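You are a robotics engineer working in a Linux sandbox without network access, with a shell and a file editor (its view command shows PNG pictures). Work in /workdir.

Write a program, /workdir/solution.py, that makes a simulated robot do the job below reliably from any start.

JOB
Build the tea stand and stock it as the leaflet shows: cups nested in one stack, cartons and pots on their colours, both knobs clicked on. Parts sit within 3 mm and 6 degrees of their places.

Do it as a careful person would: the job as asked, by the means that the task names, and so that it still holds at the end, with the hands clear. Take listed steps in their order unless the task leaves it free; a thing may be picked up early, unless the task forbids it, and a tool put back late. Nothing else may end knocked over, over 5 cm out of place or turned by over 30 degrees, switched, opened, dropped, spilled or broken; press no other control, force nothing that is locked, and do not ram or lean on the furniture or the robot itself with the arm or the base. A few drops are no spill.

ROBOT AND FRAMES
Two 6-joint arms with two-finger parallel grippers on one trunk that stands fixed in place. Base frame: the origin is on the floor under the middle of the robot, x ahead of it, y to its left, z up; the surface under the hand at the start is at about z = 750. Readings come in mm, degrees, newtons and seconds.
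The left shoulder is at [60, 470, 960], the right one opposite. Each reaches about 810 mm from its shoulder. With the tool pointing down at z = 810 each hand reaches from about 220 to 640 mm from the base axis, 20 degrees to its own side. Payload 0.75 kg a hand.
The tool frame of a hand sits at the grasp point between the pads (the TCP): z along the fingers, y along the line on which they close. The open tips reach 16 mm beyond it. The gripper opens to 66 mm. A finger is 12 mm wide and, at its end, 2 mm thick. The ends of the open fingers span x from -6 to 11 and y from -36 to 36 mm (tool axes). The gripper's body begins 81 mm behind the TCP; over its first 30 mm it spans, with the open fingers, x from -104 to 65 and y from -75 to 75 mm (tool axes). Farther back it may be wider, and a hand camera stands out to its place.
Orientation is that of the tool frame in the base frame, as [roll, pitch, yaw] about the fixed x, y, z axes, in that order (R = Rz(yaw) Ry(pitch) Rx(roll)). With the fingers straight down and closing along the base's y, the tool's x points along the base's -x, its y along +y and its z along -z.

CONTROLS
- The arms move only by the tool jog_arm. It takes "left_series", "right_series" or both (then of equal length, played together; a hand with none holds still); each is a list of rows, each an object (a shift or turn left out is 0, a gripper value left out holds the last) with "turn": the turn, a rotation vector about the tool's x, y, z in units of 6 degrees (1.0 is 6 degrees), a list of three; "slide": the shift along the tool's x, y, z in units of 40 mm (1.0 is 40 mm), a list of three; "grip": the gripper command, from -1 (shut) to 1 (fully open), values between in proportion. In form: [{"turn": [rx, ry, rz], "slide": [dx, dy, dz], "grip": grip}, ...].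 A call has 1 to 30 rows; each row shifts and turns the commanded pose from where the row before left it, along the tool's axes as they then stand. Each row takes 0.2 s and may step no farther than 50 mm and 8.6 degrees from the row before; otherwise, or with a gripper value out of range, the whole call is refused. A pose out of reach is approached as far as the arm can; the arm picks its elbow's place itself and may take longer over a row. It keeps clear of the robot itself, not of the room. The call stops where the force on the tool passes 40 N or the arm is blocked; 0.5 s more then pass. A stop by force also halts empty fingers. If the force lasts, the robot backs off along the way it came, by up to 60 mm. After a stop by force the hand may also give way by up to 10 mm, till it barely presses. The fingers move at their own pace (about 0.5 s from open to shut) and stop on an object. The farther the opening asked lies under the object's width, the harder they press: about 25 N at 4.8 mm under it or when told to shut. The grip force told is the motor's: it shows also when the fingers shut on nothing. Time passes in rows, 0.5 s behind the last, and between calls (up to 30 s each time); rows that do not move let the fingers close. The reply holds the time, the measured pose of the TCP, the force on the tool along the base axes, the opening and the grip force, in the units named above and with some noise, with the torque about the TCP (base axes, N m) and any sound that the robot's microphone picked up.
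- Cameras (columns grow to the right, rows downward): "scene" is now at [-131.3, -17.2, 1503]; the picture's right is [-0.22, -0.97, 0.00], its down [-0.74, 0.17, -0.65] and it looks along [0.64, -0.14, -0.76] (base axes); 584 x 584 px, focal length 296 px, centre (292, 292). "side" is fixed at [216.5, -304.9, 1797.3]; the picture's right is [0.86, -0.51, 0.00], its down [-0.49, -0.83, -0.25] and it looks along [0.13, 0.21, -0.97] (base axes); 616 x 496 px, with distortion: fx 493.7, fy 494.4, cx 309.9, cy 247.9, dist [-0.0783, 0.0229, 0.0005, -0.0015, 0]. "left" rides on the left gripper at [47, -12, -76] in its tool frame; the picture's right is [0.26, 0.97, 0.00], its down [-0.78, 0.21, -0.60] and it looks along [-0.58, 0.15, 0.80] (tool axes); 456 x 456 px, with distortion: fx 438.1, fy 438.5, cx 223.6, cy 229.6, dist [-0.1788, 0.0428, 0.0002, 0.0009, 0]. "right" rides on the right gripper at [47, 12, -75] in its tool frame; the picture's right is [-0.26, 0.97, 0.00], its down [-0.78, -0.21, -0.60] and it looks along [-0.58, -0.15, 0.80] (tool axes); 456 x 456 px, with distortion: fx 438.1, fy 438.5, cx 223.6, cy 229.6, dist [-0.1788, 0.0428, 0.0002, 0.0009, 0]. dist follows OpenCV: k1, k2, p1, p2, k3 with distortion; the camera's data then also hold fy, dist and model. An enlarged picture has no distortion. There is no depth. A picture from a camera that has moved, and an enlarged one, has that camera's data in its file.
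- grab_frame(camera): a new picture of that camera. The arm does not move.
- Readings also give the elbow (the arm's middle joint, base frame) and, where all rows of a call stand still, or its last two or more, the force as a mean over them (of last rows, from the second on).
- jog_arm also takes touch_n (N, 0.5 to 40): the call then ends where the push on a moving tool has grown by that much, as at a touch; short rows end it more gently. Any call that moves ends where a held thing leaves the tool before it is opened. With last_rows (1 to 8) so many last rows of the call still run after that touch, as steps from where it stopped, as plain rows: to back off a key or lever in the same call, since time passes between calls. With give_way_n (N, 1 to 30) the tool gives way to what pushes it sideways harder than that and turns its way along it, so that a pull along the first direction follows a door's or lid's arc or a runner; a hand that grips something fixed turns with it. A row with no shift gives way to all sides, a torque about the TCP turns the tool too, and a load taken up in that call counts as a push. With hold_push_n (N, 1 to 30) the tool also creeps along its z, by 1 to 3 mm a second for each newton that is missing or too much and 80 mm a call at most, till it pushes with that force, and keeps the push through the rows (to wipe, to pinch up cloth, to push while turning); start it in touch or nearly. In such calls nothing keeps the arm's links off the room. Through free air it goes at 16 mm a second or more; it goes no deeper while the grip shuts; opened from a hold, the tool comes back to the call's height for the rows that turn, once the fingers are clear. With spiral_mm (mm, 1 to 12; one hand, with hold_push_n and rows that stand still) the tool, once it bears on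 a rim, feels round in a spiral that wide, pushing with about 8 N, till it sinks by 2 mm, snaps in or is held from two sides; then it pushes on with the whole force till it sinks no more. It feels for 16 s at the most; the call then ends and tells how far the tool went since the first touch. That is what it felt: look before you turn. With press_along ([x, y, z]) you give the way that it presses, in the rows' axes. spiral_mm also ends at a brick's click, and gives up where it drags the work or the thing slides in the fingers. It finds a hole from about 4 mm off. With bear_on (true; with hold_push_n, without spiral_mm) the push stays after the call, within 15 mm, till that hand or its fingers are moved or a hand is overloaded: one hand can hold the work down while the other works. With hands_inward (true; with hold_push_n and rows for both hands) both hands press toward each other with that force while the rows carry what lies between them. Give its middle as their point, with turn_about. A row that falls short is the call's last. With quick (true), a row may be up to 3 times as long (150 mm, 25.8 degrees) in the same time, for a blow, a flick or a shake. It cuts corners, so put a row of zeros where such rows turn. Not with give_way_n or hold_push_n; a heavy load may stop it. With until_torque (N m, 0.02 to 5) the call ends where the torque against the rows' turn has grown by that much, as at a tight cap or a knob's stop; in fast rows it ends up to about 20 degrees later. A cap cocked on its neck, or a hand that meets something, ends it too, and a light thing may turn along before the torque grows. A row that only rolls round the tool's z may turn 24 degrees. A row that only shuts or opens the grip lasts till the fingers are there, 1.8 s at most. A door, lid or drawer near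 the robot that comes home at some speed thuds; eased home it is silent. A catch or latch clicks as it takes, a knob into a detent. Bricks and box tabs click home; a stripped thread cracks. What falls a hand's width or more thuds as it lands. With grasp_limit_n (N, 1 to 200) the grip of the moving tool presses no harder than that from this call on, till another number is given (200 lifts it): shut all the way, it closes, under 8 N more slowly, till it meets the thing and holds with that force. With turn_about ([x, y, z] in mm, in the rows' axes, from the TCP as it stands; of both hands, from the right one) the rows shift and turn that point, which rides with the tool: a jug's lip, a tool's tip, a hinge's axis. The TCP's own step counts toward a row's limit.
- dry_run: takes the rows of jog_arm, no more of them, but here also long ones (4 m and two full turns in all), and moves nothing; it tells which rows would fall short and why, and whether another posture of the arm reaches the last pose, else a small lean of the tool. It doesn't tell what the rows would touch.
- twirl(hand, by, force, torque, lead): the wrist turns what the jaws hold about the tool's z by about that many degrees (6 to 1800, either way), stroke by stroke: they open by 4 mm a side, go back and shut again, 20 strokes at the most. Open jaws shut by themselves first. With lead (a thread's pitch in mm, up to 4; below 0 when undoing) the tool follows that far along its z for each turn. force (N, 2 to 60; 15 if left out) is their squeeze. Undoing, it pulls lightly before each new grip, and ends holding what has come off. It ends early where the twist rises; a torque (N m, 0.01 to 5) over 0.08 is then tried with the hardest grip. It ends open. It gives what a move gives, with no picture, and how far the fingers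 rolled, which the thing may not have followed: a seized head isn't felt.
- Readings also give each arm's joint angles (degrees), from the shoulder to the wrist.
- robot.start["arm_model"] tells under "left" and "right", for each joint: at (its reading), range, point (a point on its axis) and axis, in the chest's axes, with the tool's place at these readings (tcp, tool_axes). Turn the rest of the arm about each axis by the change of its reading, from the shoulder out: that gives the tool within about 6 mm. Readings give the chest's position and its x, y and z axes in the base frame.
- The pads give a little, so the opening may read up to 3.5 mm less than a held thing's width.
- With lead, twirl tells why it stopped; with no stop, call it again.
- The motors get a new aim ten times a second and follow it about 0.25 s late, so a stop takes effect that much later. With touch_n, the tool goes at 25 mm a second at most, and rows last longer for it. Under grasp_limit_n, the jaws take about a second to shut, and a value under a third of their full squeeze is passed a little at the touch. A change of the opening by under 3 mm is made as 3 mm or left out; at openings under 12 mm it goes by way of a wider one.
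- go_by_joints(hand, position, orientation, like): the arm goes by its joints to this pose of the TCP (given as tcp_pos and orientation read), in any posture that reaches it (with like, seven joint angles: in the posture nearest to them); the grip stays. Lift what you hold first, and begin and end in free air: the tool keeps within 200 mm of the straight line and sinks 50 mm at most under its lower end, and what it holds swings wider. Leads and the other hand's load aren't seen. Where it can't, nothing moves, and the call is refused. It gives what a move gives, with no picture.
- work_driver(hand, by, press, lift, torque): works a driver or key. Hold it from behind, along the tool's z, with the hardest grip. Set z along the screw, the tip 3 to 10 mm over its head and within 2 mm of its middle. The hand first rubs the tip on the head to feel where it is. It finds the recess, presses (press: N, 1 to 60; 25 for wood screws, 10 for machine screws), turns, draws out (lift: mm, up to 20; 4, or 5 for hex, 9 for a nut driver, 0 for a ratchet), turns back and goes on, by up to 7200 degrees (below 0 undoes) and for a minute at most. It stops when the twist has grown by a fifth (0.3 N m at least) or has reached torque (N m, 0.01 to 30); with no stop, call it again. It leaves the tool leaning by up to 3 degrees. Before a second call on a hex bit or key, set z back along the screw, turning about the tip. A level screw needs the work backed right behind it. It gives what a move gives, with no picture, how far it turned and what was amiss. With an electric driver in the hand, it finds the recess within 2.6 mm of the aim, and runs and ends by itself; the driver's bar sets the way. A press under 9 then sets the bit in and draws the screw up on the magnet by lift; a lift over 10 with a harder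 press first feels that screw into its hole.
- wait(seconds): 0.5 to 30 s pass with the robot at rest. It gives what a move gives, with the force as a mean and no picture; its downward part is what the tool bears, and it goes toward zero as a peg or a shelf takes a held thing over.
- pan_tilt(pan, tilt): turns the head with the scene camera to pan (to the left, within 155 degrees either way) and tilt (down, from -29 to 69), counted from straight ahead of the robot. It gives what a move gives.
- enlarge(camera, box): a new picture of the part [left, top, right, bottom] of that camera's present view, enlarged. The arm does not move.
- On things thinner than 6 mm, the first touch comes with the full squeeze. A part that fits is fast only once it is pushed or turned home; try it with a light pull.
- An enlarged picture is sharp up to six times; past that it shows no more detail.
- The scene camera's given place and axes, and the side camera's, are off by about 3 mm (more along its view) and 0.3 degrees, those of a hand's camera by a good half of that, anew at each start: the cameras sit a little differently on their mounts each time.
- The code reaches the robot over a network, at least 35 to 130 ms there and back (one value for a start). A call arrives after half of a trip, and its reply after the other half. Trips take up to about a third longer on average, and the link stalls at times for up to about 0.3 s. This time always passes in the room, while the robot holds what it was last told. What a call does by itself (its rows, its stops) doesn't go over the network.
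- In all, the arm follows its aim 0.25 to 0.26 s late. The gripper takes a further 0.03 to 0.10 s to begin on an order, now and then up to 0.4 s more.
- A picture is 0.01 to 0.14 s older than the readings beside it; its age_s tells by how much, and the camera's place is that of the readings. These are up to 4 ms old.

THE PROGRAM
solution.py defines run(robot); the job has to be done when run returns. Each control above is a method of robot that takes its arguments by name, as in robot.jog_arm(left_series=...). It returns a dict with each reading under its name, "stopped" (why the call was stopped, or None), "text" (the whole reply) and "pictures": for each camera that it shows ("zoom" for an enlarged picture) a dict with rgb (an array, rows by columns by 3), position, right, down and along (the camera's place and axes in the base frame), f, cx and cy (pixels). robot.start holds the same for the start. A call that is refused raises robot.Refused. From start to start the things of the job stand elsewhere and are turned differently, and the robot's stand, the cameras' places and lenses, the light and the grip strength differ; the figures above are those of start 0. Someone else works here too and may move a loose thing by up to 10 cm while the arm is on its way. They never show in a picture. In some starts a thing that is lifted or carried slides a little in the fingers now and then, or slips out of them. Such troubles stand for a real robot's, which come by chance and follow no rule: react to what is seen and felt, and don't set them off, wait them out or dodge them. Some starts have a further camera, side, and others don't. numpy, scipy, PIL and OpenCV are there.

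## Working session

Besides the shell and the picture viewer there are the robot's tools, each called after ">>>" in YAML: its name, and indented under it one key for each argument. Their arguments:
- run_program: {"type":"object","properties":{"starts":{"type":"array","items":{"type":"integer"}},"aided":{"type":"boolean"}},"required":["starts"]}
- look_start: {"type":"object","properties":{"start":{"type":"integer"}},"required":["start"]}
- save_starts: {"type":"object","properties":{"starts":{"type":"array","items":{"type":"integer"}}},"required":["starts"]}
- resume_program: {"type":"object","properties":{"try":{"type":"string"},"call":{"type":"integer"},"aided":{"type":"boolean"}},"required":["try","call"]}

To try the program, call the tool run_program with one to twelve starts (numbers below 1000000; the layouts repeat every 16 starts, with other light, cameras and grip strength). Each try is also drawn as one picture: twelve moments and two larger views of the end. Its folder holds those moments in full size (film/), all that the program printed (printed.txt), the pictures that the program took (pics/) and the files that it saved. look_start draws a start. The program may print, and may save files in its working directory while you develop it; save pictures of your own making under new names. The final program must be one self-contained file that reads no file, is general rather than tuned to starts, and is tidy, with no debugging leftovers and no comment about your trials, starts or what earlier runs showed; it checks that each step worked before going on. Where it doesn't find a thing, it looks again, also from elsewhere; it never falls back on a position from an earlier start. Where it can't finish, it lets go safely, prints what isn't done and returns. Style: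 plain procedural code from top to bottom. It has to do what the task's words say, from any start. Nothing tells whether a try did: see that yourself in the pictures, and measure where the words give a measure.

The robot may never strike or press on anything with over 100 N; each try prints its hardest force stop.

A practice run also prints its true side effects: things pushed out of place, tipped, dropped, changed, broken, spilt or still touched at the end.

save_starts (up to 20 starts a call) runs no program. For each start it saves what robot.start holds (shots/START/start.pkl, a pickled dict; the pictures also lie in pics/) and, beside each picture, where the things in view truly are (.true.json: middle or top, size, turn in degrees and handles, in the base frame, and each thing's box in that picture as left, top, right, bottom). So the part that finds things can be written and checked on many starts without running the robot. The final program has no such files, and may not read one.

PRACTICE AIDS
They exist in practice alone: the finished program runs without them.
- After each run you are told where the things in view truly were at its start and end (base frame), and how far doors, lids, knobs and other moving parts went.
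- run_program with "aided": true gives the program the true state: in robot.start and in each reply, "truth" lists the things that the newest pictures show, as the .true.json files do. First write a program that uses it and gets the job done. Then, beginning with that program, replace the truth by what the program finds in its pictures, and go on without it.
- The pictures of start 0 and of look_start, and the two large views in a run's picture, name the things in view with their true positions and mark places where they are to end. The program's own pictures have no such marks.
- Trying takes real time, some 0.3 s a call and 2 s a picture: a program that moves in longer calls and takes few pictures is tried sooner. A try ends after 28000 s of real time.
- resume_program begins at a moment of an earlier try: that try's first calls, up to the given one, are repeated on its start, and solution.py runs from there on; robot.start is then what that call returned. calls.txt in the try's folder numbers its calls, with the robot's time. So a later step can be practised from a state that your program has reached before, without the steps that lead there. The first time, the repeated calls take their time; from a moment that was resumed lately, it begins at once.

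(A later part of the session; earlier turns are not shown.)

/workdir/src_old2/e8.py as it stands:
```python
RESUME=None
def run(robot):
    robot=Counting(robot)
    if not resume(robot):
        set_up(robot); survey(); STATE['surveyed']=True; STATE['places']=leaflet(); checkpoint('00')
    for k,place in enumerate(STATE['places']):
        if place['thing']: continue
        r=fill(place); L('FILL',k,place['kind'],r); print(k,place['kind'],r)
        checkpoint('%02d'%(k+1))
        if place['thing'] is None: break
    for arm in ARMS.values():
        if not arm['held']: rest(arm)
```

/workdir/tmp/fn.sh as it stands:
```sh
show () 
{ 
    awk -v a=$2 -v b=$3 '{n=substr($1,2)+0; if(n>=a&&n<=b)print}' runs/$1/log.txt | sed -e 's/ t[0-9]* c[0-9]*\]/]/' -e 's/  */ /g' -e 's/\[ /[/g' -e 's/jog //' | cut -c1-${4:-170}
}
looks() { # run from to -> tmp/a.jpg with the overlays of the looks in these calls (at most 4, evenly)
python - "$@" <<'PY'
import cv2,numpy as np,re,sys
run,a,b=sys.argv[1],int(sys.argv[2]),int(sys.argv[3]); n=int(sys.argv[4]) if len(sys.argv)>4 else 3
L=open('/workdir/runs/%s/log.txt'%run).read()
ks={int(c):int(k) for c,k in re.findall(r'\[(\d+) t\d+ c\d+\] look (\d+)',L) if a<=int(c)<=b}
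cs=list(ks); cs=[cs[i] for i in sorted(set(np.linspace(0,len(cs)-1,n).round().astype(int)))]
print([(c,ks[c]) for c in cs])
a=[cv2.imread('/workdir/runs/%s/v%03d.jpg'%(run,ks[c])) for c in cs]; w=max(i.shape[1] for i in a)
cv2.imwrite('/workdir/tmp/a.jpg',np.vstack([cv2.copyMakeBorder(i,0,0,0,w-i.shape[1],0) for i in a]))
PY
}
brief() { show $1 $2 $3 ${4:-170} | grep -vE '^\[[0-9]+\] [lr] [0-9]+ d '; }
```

```bash
cd /workdir; cat src/80_job.py src/wrap.py src/e8.py
```

```text
# ---------------------------------------------------------------- the job

def tray_point(arm, point):
    """A point in the tray's axes, with x counted toward this arm's side."""
    return apply(where(THINGS["tray"]), np.multiply(point, (-arm["side"], 1, 1)))


def go_and_see(arm, eye, target):
    T = viewpoint(arm, eye, target)
    arm["resting"] = False
    if T is None or not travel(arm, T):
        return []
    view = take(arm["name"])
    return [frozen(view)] if observe([view]) else []


def rest(arm):
    """Takes a hand aside, to where its camera sees the stand."""
    if not arm["resting"]:
        set_opening(arm, 66)
        go_and_see(arm, tray_point(arm, (470, -150, 330)), apply(where(THINGS["base"]), (0, 0, 50)))
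        arm["resting"] = True


def search_table():
    """Looks from all sides for the loose things that are not known."""
    views = []
    for arm in ARMS.values():
        rest(other(arm))
        for eye, target in SURVEY_LOOKS:
            views += go_and_see(arm, tray_point(arm, eye), tray_point(arm, target))
        rest(arm)
    scene = table_views()
    forget_moved(observe(scene))
    views += [frozen(view) for view in scene]
    for view in views:
        explain(view)
    for kinds in 2 * (("cup",), CARTONS, POTS, ("knob",), ("rail",)):
        for thing in THINGS.values():
            if thing["kind"] in kinds and not thing["known"]:
                find(thing, views)


def survey():
    """Finds all parts, and the errors of both arms. Returns whether the kit was found."""
    for arm in ARMS.values():
        travel(arm, tool_pose((300, arm["side"] * 520, 1080), -UP, (-1, 0, 0)))
    if not find_kit():
        return False
    search_table()
    return True


def set_up(robot):
    start = robot.start
    STATE.update(robot=robot, wide=start["pictures"])
    STATE["scene"] = frame(np.eye(4), frame(stated_pose(start["pictures"]["scene"])), (3, 3, 5, 0.3, 0.3, 0.3))
    for hand in ("left", "right"):
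        set_up_arm(start, hand)
    note_reply(start)
    set_up_things()


def leaflet():
    """The places on the stand, in the order in which they are filled."""
    base, places = THINGS["base"], []
    way, floor = np.sign(base["T"][0, 0]), DECK - RECESS_DEPTH

    def add(kind, T, gates, drop=0.0, below=()):
        places.append(frame(T, base, kind=kind, nominal=T, gates=gates, drop=drop, below=below, thing=None))

    for side in (way, -way):
        add("wall", flat(0, side * WALL_Y, DECK - GROOVE_DEPTH), (GROOVE_DEPTH,))
    for side in (-way, way):
        add("divider", flat(side * DIVIDER_X, 0, DECK, 90), (48, 23.5))
    for colour in CARTONS[::int(way)] + POTS[::int(way)]:
        add(colour, flat(POCKET_X[colour], 0, floor, 90), (RECESS_DEPTH,))
    add("cup", flat(CUP_X, 0, floor), (RECESS_DEPTH,))
    for number in range(1, 5):
        add("cup", flat(CUP_X, 0, floor + number * CUP_PITCH), (), below=places[-1:])
    for side in (-way, way):
        add("panel", flat(side * PANEL_X, 0, DECK, 90), (48, 23.5))
    panels = places[-2:]
    add("rail", flat(0, 0, DECK + 135), (22,), below=panels)
    for panel in panels[::-1]:
        add("knob", flat(panel["T"][0, 3], 0, DECK + 145), (12,), below=[panel])
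    return places


def sits(thing, place):
    """Whether a thing is where its place is, well within what the job allows."""
    misses = np.array([difference(T, where(thing)) for T in twins(thing, where(THINGS["base"]) @ place["nominal"])])
    return bool((norm(misses[:, :3], axis=1) < 2.7).any() and norm(misses[:, 3:5], axis=1).min() < 4.5
                and (thing["shape"]["round"] or abs(misses[:, 5]).min() < 4.5))


def stop_at(thing, T):
    """A place on the table at which a thing is set down for a while."""
    tray = THINGS["tray"]
    return frame(inverse(where(tray)) @ T, tray, kind="stop", below=(),
                 gates=(11,) if thing["kind"] in PLATES else (), drop=10.0 if thing["kind"] == "rail" else 0.0)


def relay(thing, land, sources, targets):
    """The plan that brings a thing to a free place from which it can be taken on to its own, or None."""
    plan = plan_relay(thing, sources, targets, land)
    return plan and dict(plan, cost=plan["cost"] + (10 if thing["kind"] == "wall" else 2), thing=thing, place=stop_at(thing, plan["end"]))


def choose(place):
    """The thing and the plan by which a place is best filled, or a thing is brought nearer to it."""
    things = [t for t in known_things() if t["kind"] == place["kind"] and not t["done"]]
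    things = [t for t in things if t["on"] is THINGS["base"]] or things
    ends = [sites_for(thing, where(place)) for thing in things]
    plans = [dict(plan, thing=thing, place=place) for thing, (_, *sites) in zip(things, ends) if (plan := plan_direct(*sites))]
    for thing, sites in zip(things, ends):
        if min((plan["cost"] for plan in plans), default=np.inf) > 6 and (plan := relay(thing, *sites)):
            plans.append(plan)
    return min(plans, key=lambda plan: plan["cost"], default=None)


def look_after(arm, thing, place):
    """Finds how a thing stands that has been let go at a place."""
    put(thing, where(place), place["on"], (1, 1, 0.6, 0.8, 0.8, 1))
    loosen(THINGS["base"], (1, 1, 0, 0, 0, 0.3))
    views = views_of(arm, surroundings(thing, where(place)))
    guesses = [thing["T"] @ pose((0, 0, z), turn(lean)) for z in (2, 8) for lean in ((0, 0, 0), (6, 0, 0), (-6, 0, 0), (0, 6, 0), (0, -6, 0))]
    thing["known"] = observe_anew(views, thing, thing, guesses, (4, 4, 3, 3, 3, 3)) > 0.3 or thing["snapped"]


def carry(plan):
    """Takes a thing to the end of its plan, or else back to where it was, and lets it go. Returns whether it is seen at the end."""
    arm, thing, place = plan["arm"], plan["thing"], plan["place"]
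    place["T"] = inverse(where(place["on"])) @ plan["end"]
    follow(place)
    rest(other(arm))
    origin = stop_at(thing, plan["start"]) if thing["on"] is THINGS["tray"] else place
    if not (pick(arm, thing, plan) and seat(arm, place)) and holds(arm):
        place = origin
        if not seat(arm, place) and holds(arm):
            lower_held(arm, place, (0, 0, -1))
    if holds(arm):
        let_go(arm, place["on"])
        look_after(arm, thing, place)
        return thing["known"] and place is plan["place"]
    if arm["held"]:
        let_go(arm, THINGS["tray"])
        thing["known"] = False
    return False


def fill(place):
    """Brings a part to its place. Returns whether it sits there."""
    for _ in range(7):
        if len(known_things()) < len(THINGS):
            search_table()
        plan = choose(place)
        if plan and carry(plan) and plan["place"] is place and (plan["thing"]["snapped"] or sits(plan["thing"], place)):
            plan["thing"]["done"], place["thing"] = True, plan["thing"]
            return True
    return False


def move_rail_aside(place):
    """Takes the rail from behind the base while the hands can still reach it there."""
    rail = THINGS["rail"]
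    plan = relay(rail, *sites_for(rail, where(place)))
    return plan is not None and carry(plan)



# ======================================== development only
import pickle,time,os,glob,functools
np.set_printoptions(precision=2,suppress=True,linewidth=200)
DEV=dict(n=0,calls=0,log=None,pics=True,truth={},moves=[])
def L(*a):
    if DEV['log'] is None: DEV['log']=open('log.txt','w')
    print('[%d t%.0f c%.0f]'%(DEV['calls'],STATE.get('reply',{}).get('time_s',0),time.process_time()),*a,file=DEV['log'],flush=True)
class Counting:
    def __init__(s,r): s.r=r; s.start=r.start; s.Refused=r.Refused
    def __getattr__(s,k):
        f=getattr(s.r,k)
        def g(**kw):
            DEV['calls']+=1
            if DEV['calls']>DEV.get('cap',1e9): DEV['cap']=1e9; raise RuntimeError('call cap')
            r=f(**kw)
            snd=[l for l in r.get('text','').split('\n') if any(w in l.lower() for w in ('sound','heard','click','thud'))]
            if snd: L('SOUND',snd,[(a,b) for a,b in r.items() if 'sound' in a])
            if k=='enlarge' and DEV['calls']<12: L('KEYS',list(r))
            if r.get('truth'): DEV['truth']=r['truth']
            return r
        return g
def draw(view,groups):
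    im=view['rgb'].astype(np.float32); gain=230/np.percentile(im[::4,::4],98)
    im=(255*np.clip(im*gain/255,0,1)**.85).astype(np.uint8)
    for g in groups:
        if g['view'] is view:
            for p,ok in zip(g['pixels'],g['good']):
                cv2.circle(im,tuple(np.round((p-.5)*16).astype(int).tolist()),14,(0,255,0) if ok else (255,0,255),-1,cv2.LINE_AA,4)
    return cv2.resize(im,(520,520),interpolation=cv2.INTER_AREA) if im.shape[0]>520 else cv2.copyMakeBorder(im,0,520-im.shape[0],0,520-im.shape[1],0)
def rel(t,to=None):
    D=inverse(where(THINGS['base']) if to is None else to)@where(t); return np.r_[D[:3,3],turn_vector(D[:3,:3])]
def at():
    a=DEV.get('arm'); p=DEV.get('place')
    return rel(a['held'],where(p)) if a and p and a['held'] else ''
_observe=observe
def observe(views,things=None):
    if DEV.get('in'): return _observe(views,things)
    DEV['in']=True
    before={h:where(a['tool']) for h,a in ARMS.items()}; held={h:inverse(before[h])@where(a['held']) for h,a in ARMS.items() if a['held']}
    B=where(THINGS['base']); a0=at(); snapshot('s%03d.pkl'%(DEV['n']+1),[v['camera'] for v in views])
    try: G=_observe(views,things)
    finally: DEV['in']=False
    DEV['n']+=1
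    if DEV['pics']: cv2.imwrite('v%03d.jpg'%DEV['n'],np.hstack([draw(v,G) for v in views])[...,::-1])
    h=views[-1]['camera']; txt=''
    if h in ARMS:
        txt='corr %.1f'%norm(difference(before[h],where(ARMS[h]['tool']))[:3])
        if h in held:
            sl=difference(held[h],inverse(where(ARMS[h]['tool']))@where(ARMS[h]['held']))
            txt+=' %s %s %.2f%s at %s'%('slip' if norm(sl[:3])<2.5 and norm(sl[3:])<3 else 'SLIDE',sl.round(1),agreement(G,ARMS[h]['held'])[0],[agreement(G,ARMS[h]['held'],v)[1] for v in views],at())
    db=difference(B,where(THINGS['base']))
    if norm(db)>1: txt+=' base %s'%db.round(1)
    poor=[(t['name'],round(s,2),round(n/max(s,.01))) for t in known_things() for s,n in [agreement(G,t)] if s<.5 and sum(len(g['good']) for g in G if g['thing'] is t)>15]
    L('look',DEV['n'],' '.join('%s%.2f'%(v['camera'][0],agreement(G,view=v)[0]) for v in views),txt,'POOR %s'%str(poor).replace('np.float64','') if poor else '')
    return G
_jog=jog
def jog(arm,aims,stride=30.0,**o):
    a=arm['aim']; b=where(arm['tool']); q0=arm['q']; r=_jog(arm,aims,stride,**o); T=where(arm['tool'])
    L('    jog',arm['name'][0],len(aims),'d',(aims[-1][:3,3]-a[:3,3]).round(1),'mv',(T[:3,3]-b[:3,3]).round(1),'off',(arm['reading'][:3,3]-arm['aim'][:3,3]).round(1),'w',arm['opening'],'F',np.round(STATE['reply'][arm['name']+'_contact_force']).astype(int),'STOP '+r if r else '',at())
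    return r
def logged(name,before=None,after=None):
    f=globals()[name]
    def g(*a,**k):
        if before: before(*a,**k)
        r=f(*a,**k)
        if after: after(r,*a,**k)
        return r
    globals()[name]=g
def describe(p):
    if p is None: return None
    G=p['grasp']['T']
    return '%s %s cost %.1f at %s w%d along %s%s'%(p['thing']['name'],p['arm']['name'],p['cost'],apply(G,PAD).round(),p['grasp']['width'],(p['start']@G)[:3,2],' RELAY %s'%p['place']['T'][:3,3] if p['place']['on'] is THINGS['tray'] else '')
logged('choose',None,lambda r,p,*a:L('PLAN',p['kind'],describe(r)))
logged('pick',lambda *a:DEV.update(place=None),lambda r,arm,t,p:L('PICK',t['name'],r,arm['opening']))
logged('seat',lambda arm,p:DEV.update(arm=arm,place=p),lambda r,arm,p:L('SEAT',r))
logged('enter',None,lambda r,*a:L(' ENTER',a[-1],at()))
logged('lower_held',None,lambda r,arm,p,h,**k:L('  lower',round(float(h[2]),1),r,at()))
logged('let_go',lambda *a:L('  release',at()))
logged('press_home',None,lambda r,*a:L('  PRESS',r,at()))
logged('relay',None,lambda r,*a:L(' relay',describe(r)))
logged('carry',None,lambda r,*a:L('CARRY',r))
logged('rub',None,lambda r,*a:L('  RUB',r,at()))
logged('forget_moved',None,lambda r,*a:r and L('MOVED',[n for n,t in THINGS.items() if not t['known']]))
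logged('travel',None,lambda r,arm,g:r or L('TRAVEL FAILED',difference(where(arm['tool']),g)))
logged('sits',None,lambda r,t,p:L('SITS',t['name'],r,rel(t,where(p))))
logged('search_table',None,lambda r,*a:L('SEARCH missing',[n for n,t in THINGS.items() if not t['known']]))
def snapshot(name,*more):
    "light copy of the state, without shapes"
    S={k:v for k,v in STATE.items() if k not in('robot','wide','reply')}; S['covariance']=S['covariance'].astype(np.float32) if more else S['covariance']
    if not more: S.update(wide=STATE['wide'],reply=STATE['reply'])
    bodies=list(THINGS.values())+[b for a in ARMS.values() for b in bodies_of(a)]; shapes=[b['shape'] for b in bodies]
    for b in bodies: b['shape']={'stretch':b['shape']['stretch']}
    try: pickle.dump((S,FRAMES,ARMS,THINGS,DEV['calls'])+more,open(name,'wb'))
    finally:
        for b,s in zip(bodies,shapes): b['shape']=s
def checkpoint(tag):
    note_reply(STATE['robot'].wait(seconds=.5))
    snapshot('cp_%s.pkl'%tag)
    L('CHECKPOINT',tag)
def resume(robot):
    "state saved at the moment that robot.start shows, or False"
    if robot.start['time_s']<1: return False
    S,F,A,T,calls=pickle.load(open('/workdir/runs/%s/cp_%s.pkl'%RESUME,'rb'))
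    STATE.update(S); FRAMES[:]=F; ARMS.update(A); THINGS.update(T); DEV['calls']=calls
    for th in THINGS.values(): th['shape']=dict(SHAPES[th['kind']],stretch=th['shape'].get('stretch',np.ones(3))); th['play']=EDGE_PLAY.get(th['kind'],.1)
    for a in ARMS.values():
        for b,s in zip(bodies_of(a),FINGER_SHAPES+[palm_shape(a['side']),UPPER_ARM,FOREARM]): b['shape']=s
    old=STATE['places']; new=leaflet()
    for o,n in zip(old,new): o.update({k:v for k,v in n.items() if k not in('thing','below')})
    STATE['robot']=robot
    return True
def run(robot):
    robot=Counting(robot)
    if not resume(robot):
        set_up(robot); survey(); STATE['surveyed']=True; STATE['places']=leaflet(); checkpoint('0a')
    try:
        if not STATE.get('parked'):
            DEV['cap']=DEV['calls']+300
            L('PARK',move_rail_aside(STATE['places'][-3])); STATE['parked']=True; checkpoint('00')
        for k,place in enumerate(STATE['places']):
            if place['thing']: continue
            DEV['cap']=min(DEV['calls']+450,2500)
            r=fill(place); L('FILL',k,place['kind'],r)
            if not r: print(k,place['kind'],r)
            checkpoint('%02d'%(k+1))
            if place['thing'] is None: break
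    except RuntimeError as e: print('ERR',e); L('ERR',e); checkpoint('99'); return
    DEV['cap']=1e9
    for arm in ARMS.values():
        if not arm['held']: rest(arm)
```

```bash
cd /workdir; . tmp/fn.sh; show 036_start23 1480 1690 175 | head -150
```

```text
[1482] look 171 s0.86 r0.60 l0.76 corr 0.1 slip [-0.3 -0. 0.2 0.2 0.3 -0. ] 0.68[5, 27, 58] at [-0.75 0.43 0.88 0.25 0.56 0.39] POOR [('black pot', (0.46), 24)]
[1482] SEAT True
[1482] release [-0.75 0.43 0.88 0.25 0.56 0.39]
[1484] l 1 d [1.7 -2.2 41.2] mv [-1.5 2.4 22.1] off [-0.1 5.5 -15.4] w 29.9 F [0 0 -5] 
[1485] l 1 d [0.1 0.2 9.9] mv [0.2 0.5 9.4] off [-0.1 5.8 -15.9] w 29.9 F [0 -1 -6] 
[1488] look 172 s0.88 r0.69 l0.79 corr 0.3 POOR [('black pot', (0.44), 25)]
[1488] CARRY True
[1488] PLAN knob knob 1 right cost 1.5 at [0. 0. 11.] w20 along [0. -0. -1.]
[1490] l 4 d [0.7 5.3 108.6] mv [-0.3 1.6 108.7] off [-0.7 1.6 -14.4] w 65.8 F [0 0 -7] 
[1492] l 32 d [-10.1 346.4 163.5] mv [-1.8 342. 183.8] off [3.1 0.4 -4.6] w 65.8 F [10 1 1] 
[1493] l 3 d [-2.1 0.9 -60. ] mv [-2.7 -0.9 -52.7] off [0.9 -0.4 2.6] w 65.8 F [2 -1 3] 
[1494] look 173 l0.87 corr 0.1 
[1496] r 2 d [1.5 0.4 28.9] mv [0.3 1.4 22.6] off [0.5 1.3 -10.2] w 38.0 F [-1 0 -4] 
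[1498] r 31 d [4.1 436.7 -196.1] mv [8.7 441.1 -182.9] off [1.8 -0. -2.8] w 38.0 F [-11 -15 -1] 
[1499] r 2 d [0.2 0. -60. ] mv [2.3 4.1 -54.8] off [4. 4.2 2.3] w 38.0 F [1 1 3] 
[1502] look 174 s0.91 l0.67 r0.89 corr 0.8 
[1503] r 1 d [-4.2 -4.2 0.1] mv [-4.1 -6.2 -10.6] off [4.1 2.2 -8.2] w 38.0 F [7 10 -2] 
[1504] r 1 d [0. 2. -0.1] mv [-1. 0.6 -4.6] off [3.1 0.8 -12.8] w 38.0 F [10 15 -3] 
[1505] r 1 d [-1.8 -2.8 -15.5] mv [-1.9 -2.5 -10.1] off [3. 1.1 -7.4] w 38.0 F [7 9 0] 
[1506] r 1 d [0.5 0.2 -11.1] mv [-0.3 -0.7 -6. ] off [2.2 0.2 -2.3] w 38.0 F [-10 -13 2] 
[1507] r 1 d [2.6 3.8 -0. ] mv [2.1 3.5 -0.5] off [1.7 -0.1 -2.9] w 38.0 F [-9 -13 2] 
[1508] r 1 d [0.5 0.3 -0. ] mv [0.7 1.1 0.8] off [1.9 0.7 -2. ] w 38.0 F [-10 -14 1] 
[1511] look 175 s0.91 l0.55 r0.90 corr 0.2 
[1512] r 1 d [-0.7 -1.5 -11.7] mv [1.9 1.5 -7.7] off [4.6 3.7 1.8] w 38.0 F [0 2 3] 
[1513] r 1 d [-1.5 -1.6 -4.1] mv [-1.9 -3.3 -6.2] off [4.2 2.1 -0.1] w 38.0 F [-4 -6 2] 
[1514] r 1 d [0.4 1.3 -4.5] mv [0.3 2.1 -3.9] off [4.2 2.9 0.4] w 38.0 F [-2 -2 3] 
[1516] r 1 d [0.6 1.3 45.9] mv [-2.8 -4.3 27. ] off [0.2 -3.2 -19.2] w 18.6 F [0 0 -5] 
[1517] r 1 d [-0.3 -0.4 13.3] mv [0.3 0.3 12.7] off [0.8 -2.5 -19.8] w 18.6 F [0 0 -6] 
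[1520] look 176 s0.86 l0.54 r0.81 corr 0.2 slip [-0.1 -0.1 0. -0.3 0.4 0. ] 0.71[18, 28, 68] at 
[1520] PICK knob 1 True 18.6
[1521] r 2 d [0.6 -2.6 43.2] mv [0.6 -0.9 43.5] off [0.7 -1.1 -19.4] w 18.6 F [1 2 -5] [-18.59 212.59 -87.04 1.5 3.99 119.92]
[1522] r 16 d [125.8 -175.1 138. ] mv [129. -172.4 146.3] off [2.9 3.5 -12.2] w 18.6 F [12 8 2] [3.99 1.61 58.75 0.1 1.26 0.25]
[1523] r 2 d [0. 0.2 -30. ] mv [-0.7 -0.6 -29.9] off [2.2 3. -12.1] w 18.6 F [16 10 3] [3.1 1.53 28.85 0.08 1.14 0.05]
[1526] look 177 s0.90 l0.64 r0.85 corr 0.3 slip [-0.1 -0. 0. -0.1 -0.3 -0. ] 0.63[17, 4, 58] at [3.47 1.31 28.72 0.06 0.77 0.16] POOR [('black pot', (0.46), 24)]
[1527] r 1 d [-2.5 -2.5 -0.3] mv [-2.6 -1.9 -0. ] off [2.1 3.8 -11.9] w 18.6 F [15 10 3] [0.16 0.6 28.66 0.07 0.07 0.14]
[1528] r 1 d [-1.2 -1.2 -6.9] mv [-1.1 -1. -4.8] off [2.2 4. -9.8] w 18.6 F [13 8 2] [-1.38 0.25 23.85 0.06 0.27 0.18]
[1529] r 1 d [-0.2 -0.4 -7.1] mv [-0.7 -0.4 -7.5] off [1.7 4. -10.2] w 18.6 F [13 8 1] [-2.26 0.24 16.34 0.06 0.37 0.14]
[1529] lower 21.0 True [-2.26 0.24 16.34 0.06 0.37 0.14]
[1532] look 178 s0.91 l0.60 r0.88 corr 0.2 slip [-0. -0. 0.1 -0.1 -0.2 -0. ] 0.77[22, 5, 74] at [-2.28 0.13 16.24 -0.03 0.23 0.15] 
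[1533] r 1 d [0.1 -0.2 -6.9] mv [0.4 -1.5 -2.7] off [2. 2.7 -6. ] w 18.6 F [5 3 1] [-2.72 -1.44 13.58 -0.32 0.32 -0.03]
[1534] r 1 d [1.1 2.1 0.1] mv [1.9 1.2 -1.7] off [2.8 1.8 -7.9] w 18.6 F [9 6 2] [-0.29 -1.3 11.83 -0.31 -0.39 -0.09]
[1535] r 1 d [-0.6 0.7 0. ] mv [-1.7 1.3 0.3] off [1.7 2.5 -7.5] w 18.6 F [-2 0 -1] [-1.21 0.81 12.14 0.19 -0.18 -0.11]
[1536] r 1 d [1.3 -0.3 -0. ] mv [0.9 -0.1 -0.1] off [1.3 2.7 -7.6] w 18.6 F [3 3 0] [-0.42 0.26 12.07 0.09 -0.38 -0.1 ]
[1536] lower 14.5 True [-0.42 0.26 12.07 0.09 -0.38 -0.1 ]
[1537] r 1 d [-1.1 -1. -7.5] mv [0.3 -0.3 -1.3] off [2.7 3.4 -1.4] w 18.6 F [3 2 3] [-0.28 -0.18 10.79 -0.01 -0.48 -0.08]
[1538] r 1 d [-0.6 -0.2 -3.8] mv [-0.3 -0.7 -4.6] off [3. 2.9 -2.3] w 18.6 F [6 5 2] [-0.94 -0.66 6.21 -0.11 -0.38 -0.15]
[1538] lower 9.5 True [-0.94 -0.66 6.21 -0.11 -0.38 -0.15]
[1539] r 1 d [-0.8 -0.5 -6.5] mv [-0.7 -0.1 -2.5] off [3.1 3.3 1.8] w 18.6 F [2 3 4] [-1.64 -0.4 3.7 -0.11 -0.28 -0.13]
[1540] r 1 d [0.2 0.2 -2.9] mv [0.7 0.3 -1.8] off [3.6 3.4 2.9] w 18.6 F [2 1 4] [-0.86 -0.47 1.91 -0.1 -0.38 -0.12]
[1541] r 1 d [-0.1 -0.1 -2.5] mv [0.6 0.3 -0.4] off [4.3 3.7 5. ] w 18.6 F [6 3 8] [-0.15 -0.47 1.51 -0. -0.58 -0.21]
[1542] r 1 d [-0. -0. -2.5] mv [0.3 0.3 -0.3] off [4.7 4.1 7.2] w 18.6 F [8 5 12] [0.36 -0.32 1.22 0.11 -0.98 -0.18]
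[1543] r 1 d [-0. -0. -2.2] mv [0.3 0.6 -0.3] off [5. 4.7 9.1] w 18.4 F [6 5 13] [0.98 0.07 0.94 0.11 -1.18 -0.17]
[1543] lower -1.0 False [0.98 0.07 0.94 0.11 -1.18 -0.17]
[1543] ENTER (0, 0) [0.98 0.07 0.94 0.11 -1.18 -0.17]
[1544] r 1 d [-1.9 -1.3 -8.8] mv [0. -0.8 -1.7] off [6.9 5.2 16.3] w 18.6 F [2 2 14] [0.54 -0.66 -0.75 0.01 -1.08 -0.16]
[1545] r 1 d [-2. -1.4 -8.7] mv [-0.1 -0.5 -0.1] off [8.8 6.1 24.9] w 18.6 F [-5 -5 17] [0.19 -1.1 -0.83 -0.19 -0.98 -0.16]
[1546] r 1 d [-2.1 -1.5 -8.7] mv [-0. -0.3 -0.1] off [10.9 7.3 33.5] w 18.6 F [2 2 25] [0.04 -1.36 -0.93 -0.19 -0.98 -0.16]
[1547] r 1 d [-2.3 -1.6 -8.6] mv [0.1 -0.2 -0.1] off [13.3 8.7 42. ] w 18.6 F [0 -2 30] [0. -1.61 -1.02 -0.29 -0.88 -0.16]
[1548] r 1 d [-2.4 -1.7 -8.5] mv [-0. -0.4 -0.2] off [15.7 10. 50.3] w 18.6 F [6 3 40] [-0.21 -1.94 -1.23 -0.2 -0.88 -0.16]
[1549] r 1 d [10.7 7.5 43.4] mv [4. 4.4 32.9] off [9.1 6.7 39.4] w 18.6 F [0 0 -4] [6.74 -0.08 31.52 0.36 -5.27 -0.16]
[1549] PRESS None [6.74 -0.08 31.52 0.36 -5.27 -0.16]
[1550] r 1 d [2.9 1.8 35.8] mv [0.3 -0.2 38.9] off [6.4 4.5 42.4] w 18.6 F [-1 -1 -5] [7.01 -0.54 70.37 0.37 -5.75 -0.07]
[1553] look 179 s0.82 l0.71 r0.78 corr 0.4 slip [0.3 -0.1 1.6 0.1 -0.3 0. ] 0.62[17, 5, 46] at [6.82 -0.09 72.51 0.41 -6.01 -0.24] POOR [('black pot', (0.46), 24)]
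[1556] look 180 s0.83 l0.75 r0.77 corr 0.1 slip [0.1 -0. -0.1 0.1 -0.2 0. ] 0.65[15, 5, 51] at [7.16 -0.02 72.48 0.48 -6.18 -0.18] POOR [('black pot', (0.46), 24)]
[1557] r 1 d [-3.8 -2.4 2.1] mv [-4.2 -3.2 12.5] off [6. 3.5 53.4] w 18.6 F [-14 -10 -6] [0.83 -0.78 85.17 -0.06 -1.57 -0.14]
[1558] r 1 d [-0.1 0.5 0.6] mv [-0.5 0.4 0.5] off [5.7 3.3 53.5] w 18.6 F [-15 -9 -7] [0.11 -0.12 85.73 0.03 0.24 -0.1 ]
[1559] r 1 d [-3.9 -2.2 -29.2] mv [1.6 1.3 -38.9] off [11.1 7.3 44. ] w 18.6 F [18 11 3] [1.86 0.35 46.89 0.05 1.33 -0.13]
[1559] lower 21.0 False [1.86 0.35 46.89 0.05 1.33 -0.13]
[1559] ENTER (0, 0) [1.86 0.35 46.89 0.05 1.33 -0.13]
[1560] r 1 d [5.3 2.9 40.9] mv [-0.7 -0.2 50.5] off [5.3 3.5 53.5] w 18.6 F [-16 -10 -7] [1.43 0.4 97.34 0.16 0.36 0.01]
[1563] look 181 s0.86 l0.76 r0.81 corr 0.2 slip [0.2 -0.1 -0.3 -0.1 -2.2 -0. ] 0.59[25, 0, 46] at [1.44 0.47 97.31 -0.07 -1.92 -0.04] POOR [('black pot', (0.46), 24)]
[1564] r 1 d [-21.4 -14.5 54.7] mv [-23.7 -16.5 38.7] off [3. 1.3 37.7] w 18.6 F [4 3 -2] [-27.67 -1.94 136.14 -0.23 -0.2 -0.08]
[1567] look 182 s0.86 l0.86 r0.89 corr 0.3 slip [-0.1 0. 0.3 -0. 0.1 -0. ] 0.74[26, 0, 67] at [-27.55 -1.42 136.45 -0.31 -0.09 -0.08] POOR [('black pot', (0.43), 23)]
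[1568] r 1 d [18.6 10.2 -5. ] mv [9.6 7. 10.9] off [-5.8 -2.7 53.4] w 18.6 F [-1 0 0] [-15.26 0.13 147.29 -0.08 -1.57 -0.12]
[1569] r 1 d [0.9 -1.4 -8.9] mv [-0.1 -0.2 -6.4] off [-6.8 -1.5 56.2] w 18.6 F [0 0 2] [-15.78 0.02 141. -0.02 -0.35 -0.04]
[1570] r 1 d [2.6 -0.1 -8.1] mv [5. 1.5 -17.3] off [-4.4 0.3 47.1] w 18.6 F [-3 -1 -2] [-11.03 -1.19 123.78 -0.02 0.96 0.02]
[1571] r 1 d [4.2 2.8 -3.9] mv [3.1 1.2 2.9] off [-5.5 -1.4 53.7] w 18.6 F [-6 -3 -2] [-7.47 -1.75 126.56 -0.07 -0.23 0.31]
[1572] r 1 d [4.3 5.1 -28.2] mv [10.8 7.9 -37.3] off [0.8 2. 44.8] w 18.6 F [19 12 6] [5.65 -0.21 89.3 0.07 0.17 0.23]
[1572] lower 21.0 False [5.65 -0.21 89.3 0.07 0.17 0.23]
[1572] ENTER (0, 0.7) [5.65 -0.21 89.3 0.07 0.17 0.23]
[1573] r 1 d [-5.9 -5. 35.8] mv [-11.2 -7.7 42. ] off [-4.3 -1.3 50.8] w 18.6 F [2 0 0] [-7.54 -1.31 131.26 0.18 -0.9 0.28]
[1576] look 183 s0.87 l0.85 r0.87 corr 0.3 slip [-0.3 0.2 1. -0.1 0.9 -0. ] 0.70[25, 0, 58] at [-7.52 -1.08 132.46 -0.15 0.19 0.36] POOR [('black pot', (0.42), 19)]
[1577] r 1 d [-29.1 -19.1 65.9] mv [-33.8 -22.7 54.8] off [-8.9 -4.9 39.7] w 18.6 F [-1 0 -5] [-48.1 -3.78 187.3 -0.03 0.48 0.49]
[1580] look 184 s0.83 l0.90 r0.88 corr 0.2 slip [-0.1 -0. 0.1 -0.1 -0. -0. ] 0.66[17, 0, 62] at [-47.93 -3.83 187.57 -0.08 0.33 0.51] 
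[1581] r 1 d [13.2 9. -22.7] mv [12. 8.2 -10.2] off [-10.2 -5.6 52.2] w 18.6 F [-10 -6 -6] [-33.08 -2.65 177.28 0.07 -1.47 0.39]
[1582] r 1 d [4.2 2.7 -18.6] mv [6.5 3.8 -14.3] off [-7.9 -4.4 56.5] w 18.6 F [1 1 4] [-25.75 -2.59 163.01 -0.08 -0.78 0.23]
[1583] r 1 d [4. 3.1 -13.3] mv [5.9 3.8 -15.5] off [-5.9 -3.8 54.6] w 18.6 F [-7 -4 -3] [-19.07 -2.25 147.62 -0.2 0.51 -0.21]
[1584] r 1 d [4.5 3.8 -8.6] mv [4.6 3.4 -8.4] off [-5.8 -4.2 54.7] w 18.6 F [-6 -3 -1] [-13.41 -1.55 139.19 -0.1 0.51 -0.3 ]
[1585] r 1 d [4.7 4.5 -30. ] mv [10.8 7.4 -40.1] off [0.1 -0.5 44.9] w 18.6 F [18 12 6] [-0.47 -0.5 99.12 -0.2 0.7 -0.28]
[1585] lower 21.0 False [-0.47 -0.5 99.12 -0.2 0.7 -0.28]
[1585] ENTER (0.7, -0.4) [-0.47 -0.5 99.12 -0.2 0.7 -0.28]
[1586] r 1 d [-5.1 -4.8 36. ] mv [-12.1 -7.8 45.9] off [-6.6 -4.1 54.6] w 18.6 F [-8 -4 -3] [-14.55 -1.14 144.95 0.04 -0.26 -0. ]
[1589] look 185 s0.88 l0.87 r0.87 corr 0.9 slip [0. 0. 0.1 -0.2 0.2 -0. ] 0.65[24, 0, 53] at [-13.88 -0.95 145.52 -0.21 -0.02 -0.01] 
[1590] r 1 d [-32.9 -21.8 70.2] mv [-36.1 -24.7 54.5] off [-9.7 -6.9 38.9] w 18.6 F [-1 -1 -5] [-57.51 -4.24 200.1 -0.21 0.29 -0.06]
[1593] look 186 s0.87 l0.89 r0.85 corr 0.5 slip [-0. -0. -0.2 -0.1 -0.3 -0. ] 0.63[18, 0, 58] at [-57.9 -4.54 199.76 -0.31 0.02 0. ] 
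[1594] r 1 d [15.6 10.3 -28.6] mv [14. 10.1 -14.8] off [-11.3 -7.1 52.7] w 18.6 F [-7 -4 -3] [-40.56 -2.66 184.84 -0.2 -1.29 -0.02]
[1595] r 1 d [7.5 4.1 -21.9] mv [9.6 7.4 -21.6] off [-9.1 -3.8 53.2] w 18.6 F [-8 -5 -4] [-28.86 -0.95 163.28 0.05 0.02 0.26]
[1596] r 1 d [7.2 3.1 -13.9] mv [8.4 4.8 -13.1] off [-7.9 -2.1 54. ] w 18.6 F [0 1 2] [-19.23 -0.95 150.14 0.04 0.02 0.28]
[1597] r 1 d [4.2 2.1 -9.2] mv [4.6 2.4 -8.8] off [-7.5 -1.8 54.4] w 18.6 F [-5 -2 -2] [-14.15 -1.14 141.33 -0.07 0.32 0.27]
[1598] r 1 d [3. 3.1 -30.7] mv [9.9 5.8 -40. ] off [-0.8 1.8 45.4] w 18.6 F [18 12 7] [-2.81 -0.99 101.34 -0.18 0.68 0.02]
[1598] lower 21.0 False [-2.81 -0.99 101.34 -0.18 0.68 0.02]
[1598] ENTER (-0.7, -0.4) [-2.81 -0.99 101.34 -0.18 0.68 0.02]
[1599] r 1 d [-3.7 -3.7 37.2] mv [-10.3 -6.9 46.6] off [-7.2 -2.1 54.5] w 18.6 F [-8 -4 -3] [-14.79 -1.83 147.84 -0.11 -0.7 0.18]
[1602] look 187 s0.89 l0.87 r0.86 corr 0.2 slip [-0. -0. 0.4 0. 0.4 -0. ] 0.70[25, 0, 56] at [-14.68 -1.96 148.21 -0.18 -0.23 0.21] 
[1603] r 1 d [-28.3 -18.7 57.4] mv [-30.8 -21.2 43.5] off [-9.7 -4.5 40.7] w 18.6 F [14 9 8] [-52.09 -4.95 191.84 -0.23 0.57 0.31]
[1606] look 188 s0.84 l0.90 r0.88 corr 0.0 slip [-0.1 0. 0.1 0.2 0.5 0. ] 0.66[16, 0, 62] at [-52.13 -4.97 192.05 -0.03 1.05 0.3 ] 
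[1607] r 1 d [13.9 10.2 -25.4] mv [13.9 8.4 -11.8] off [-9.7 -6.3 54.1] w 18.6 F [3 1 3] [-35.5 -4.57 180.1 -0.1 -0.87 0.01]
[1608] r 1 d [6.7 6.3 -18.2] mv [9. 6.2 -20.1] off [-7.3 -6.4 52.4] w 18.6 F [-10 -7 -5] [-24.97 -3.71 160.09 -0.14 0.52 -0. ]
[1609] r 1 d [5.1 5.3 -11.9] mv [6.5 6.1 -10.2] off [-5.8 -5.7 54.1] w 18.6 F [-8 -5 -2] [-16.23 -1.66 149.89 -0.11 0.32 -0.02]
[1610] r 1 d [4.2 3.2 -7.2] mv [5.4 3.5 -7.4] off [-4.6 -5.3 53.8] w 18.6 F [-4 -3 0] [-9.67 -1.31 142.4 -0.22 -0.19 0.03]
[1611] r 1 d [4.1 4.5 -28.9] mv [9.7 7.5 -37.9] off [0.8 -1.6 45. ] w 18.6 F [19 11 6] [2.3 0.43 104.49 -0.01 0.08 -0.16]
[1611] lower 21.0 False [2.3 0.43 104.49 -0.01 0.08 -0.16]
[1611] ENTER (0, 0) [2.3 0.43 104.49 -0.01 0.08 -0.16]
[1612] r 1 d [-5.4 -4.9 35.9] mv [-12. -7.7 45.2] off [-5.7 -5.1 54.1] w 18.6 F [-8 -6 -3] [-11.58 -0.34 149.69 0.02 -1.1 -0.05]
[1615] look 189 s0.88 l0.88 r0.86 corr 0.5 slip [-0. 0. -0.1 -0.1 -0.3 -0. ] 0.66[22, 0, 51] at [-11.02 -0.5 149.73 -0.15 -1.49 -0. ] 
[1616] r 1 d [-28.3 -19.1 57.1] mv [-30.9 -21.1 41.4] off [-8.2 -7.1 38.7] w 18.6 F [1 0 -4] [-48.59 -3.42 191.31 -0.19 0.03 0.13]
[1619] look 190 s0.87 l0.89 r0.89 corr 0.3 slip [0.1 -0. -0.3 -0.1 0. 0. ] 0.71[19, 0, 63] at [-48.65 -3.43 190.9 -0.26 0.16 0.19] 
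[1620] r 1 d [11.8 7.1 -24.9] mv [10.2 7.5 -10.3] off [-9.8 -6.6 53.2] w 18.6 F [-6 -4 -2] [-35.8 -1.89 180.51 -0.15 -1.14 0.17]
[1621] r 1 d [8.2 3.9 -18.4] mv [8.9 7.2 -18.8] off [-9. -3.4 53. ] w 18.6 F [-8 -5 -4] [-24.85 -0.05 161.8 0.04 0.06 0.31]
[1622] r 1 d [6.2 1.7 -12.3] mv [6.3 4.1 -9.8] off [-8.9 -1. 55.5] w 18.6 F [-4 -3 -1] [-17.34 0.32 152. -0.07 -0.15 0.25]
[1623] r 1 d [4.6 0.7 -8.4] mv [5.6 1. -10. ] off [-7.9 -0.7 53.9] w 18.6 F [-5 -4 -2] [-12.15 -1.56 141.97 -0.09 0.35 0.14]
[1624] r 1 d [4.1 3.8 -29.8] mv [10.4 6.8 -39. ] off [-1.8 3.1 44.8] w 18.6 F [18 12 6] [0.11 -0.83 102.91 -0.19 0.51 -0.12]
[1624] lower 21.0 False [0.11 -0.83 102.91 -0.19 0.51 -0.12]
[1624] ENTER (0, -1.1) [0.11 -0.83 102.91 -0.19 0.51 -0.12]
[1625] r 1 d [-4.8 -4.5 36.1] mv [-10.9 -7.8 44.2] off [-7.7 -0.9 52.7] w 18.6 F [-6 -4 -2] [-12.87 -2.12 147.1 0.05 -0.46 0.05]
[1628] look 191 s0.88 l0.87 r0.87 corr 0.7 slip [-0.1 0. 0.4 0.2 0.5 -0. ] 0.68[24, 0, 53] at [-12.37 -2.3 147.76 0.25 0.04 0.01] 
[1629] r 1 d [-27.8 -18. 55.3] mv [-29.2 -20.3 42.6] off [-9. -3.2 40.2] w 18.6 F [12 8 6] [-47.94 -5.43 190.46 0.21 0.85 0.08]
[1632] look 192 s0.85 l0.88 r0.87 corr 0.4 slip [0.1 -0. -0.3 0. -0.1 0. ] 0.67[18, 0, 58] at [-47.89 -5.58 190.07 0.28 0.81 0.15] 
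[1633] r 1 d [12.2 10.4 -23.3] mv [11.3 5.7 -11.3] off [-10. -7.8 52. ] w 18.6 F [-9 -8 -6] [-35.03 -6.33 178.72 -0.12 -0.22 -0.16]
[1634] r 1 d [6.4 8.4 -17.5] mv [8.1 9.9 -17.1] off [-8.3 -6.3 52.6] w 18.6 F [-10 -7 -5] [-23.16 -1.76 161.65 -0.15 -0.13 0.19]
[1635] r 1 d [4.6 2.5 -11.8] mv [7.2 4.5 -10.7] off [-5.6 -4.3 53.7] w 18.6 F [-9 -5 -4] [-14.68 -1.38 150.93 -0.15 -0.24 0.1 ]
[1636] r 1 d [3.1 1.9 -7.1] mv [2.9 2.6 -6.1] off [-5.8 -3.6 54.7] w 18.6 F [-7 -6 -4] [-10.92 -0.53 144.8 -0.05 -0.14 0.1 ]
[1637] r 1 d [6.4 5.6 -28.5] mv [12.3 8.4 -38.9] off [0. -0.2 44.6] w 18.6 F [17 11 5] [3.74 0.71 105.9 -0.03 0.43 0.02]
[1637] lower 21.0 False [3.74 0.71 105.9 -0.03 0.43 0.02]
[1637] ENTER (1.1, 0.6) [3.74 0.71 105.9 -0.03 0.43 0.02]
[1638] r 1 d [-7.1 -5.9 34.4] mv [-13.4 -8.8 44. ] off [-6. -3.7 53.9] w 18.6 F [-7 -6 -3] [-11.85 -0.3 149.88 0.09 -0.76 0.08]
[1641] look 193 s0.88 l0.87 r0.85 corr 0.4 slip [0.1 0. -0.1 -0.1 -0.7 -0. ] 0.67[26, 0, 50] at [-11.57 -0.23 149.93 -0.04 -1.39 0.1 ] 
[1642] r 1 d [-28.2 -19. 56.8] mv [-30.5 -21. 40.7] off [-8.2 -5.7 38.1] w 18.6 F [7 4 -2] [-48.74 -3.33 190.83 -0.19 0.3 0.23]
[1645] look 194 s0.84 l0.89 r0.89 corr 0.7 slip [-0. -0. -0.1 0. -0.1 0. ] 0.66[12, 0, 63] at [-48.15 -3.47 191.35 -0.01 -0.17 0.21] 
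[1646] r 1 d [12. 7.3 -24.5] mv [9.5 6.7 -11.2] off [-10.7 -6.2 51.3] w 18.4 F [-11 -8 -6] [-36.41 -2.36 180.08 0.17 -1.24 0.21]
[1647] r 1 d [6.7 3.3 -19.8] mv [8.8 5.1 -15.6] off [-8.4 -4.4 55.6] w 18.4 F [-1 0 2] [-26.39 -2.4 164.49 -0.17 -0.74 0.05]
[1648] r 1 d [4.4 2.6 -13.9] mv [7.6 4.8 -19.4] off [-5.1 -2.2 50.3] w 18.4 F [-1 -1 0] [-17.78 -1.99 145.13 -0.33 0.68 -0.05]
[1649] r 1 d [5.2 3.5 -7.6] mv [3.3 3.7 -3.8] off [-6.9 -2.1 54.1] w 18.4 F [-5 -4 -1] [-12.95 -0.34 141.29 -0. 0.31 0.3 ]
[1650] r 1 d [3.6 3.5 -30. ] mv [9.6 6.5 -40. ] off [-1. 1.8 44.5] w 18.4 F [18 12 7] [-1.61 0.63 101.3 0.05 0.63 0.35]
[1650] lower 21.0 False [-1.61 0.63 101.3 0.05 0.63 0.35]
[1650] ENTER (-1.1, 0.6) [-1.61 0.63 101.3 0.05 0.63 0.35]
[1651] r 1 d [-4.1 -4. 36.2] mv [-10.5 -6.9 45. ] off [-7.2 -1.9 53. ] w 18.4 F [-8 -5 -3] [-13.76 -0.23 146.26 0.09 -0.41 0.52]
[1654] look 195 s0.88 l0.87 r0.84 corr 0.2 slip [0.2 -0. -0.3 -0.4 -1.7 -0. ] 0.58[24, 0, 46] at [-13.44 -0.44 145.95 -0.42 -2.05 0.49] 
[1657] look 196 s0.86 l0.88 r0.86 corr 0.1 slip [0. 0. 0.1 -0.2 -0.1 -0. ] 0.65[25, 0, 55] at [-13.18 -0.33 146.03 -0.66 -2.14 0.4 ] 
[1658] r 1 d [-1.1 -2.3 -8.8] mv [-0.4 -1.2 -10.3] off [-6.3 -0.9 51.8] w 18.4 F [-5 -3 -1] [-14.82 -1.01 135.83 -0.31 0.18 0.2 ]
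```

```bash
cd /workdir; . tmp/fn.sh; looks 036_start23 1525 1600 3
```

```text
[(1526, 177), (1563, 181), (1593, 186)]
```

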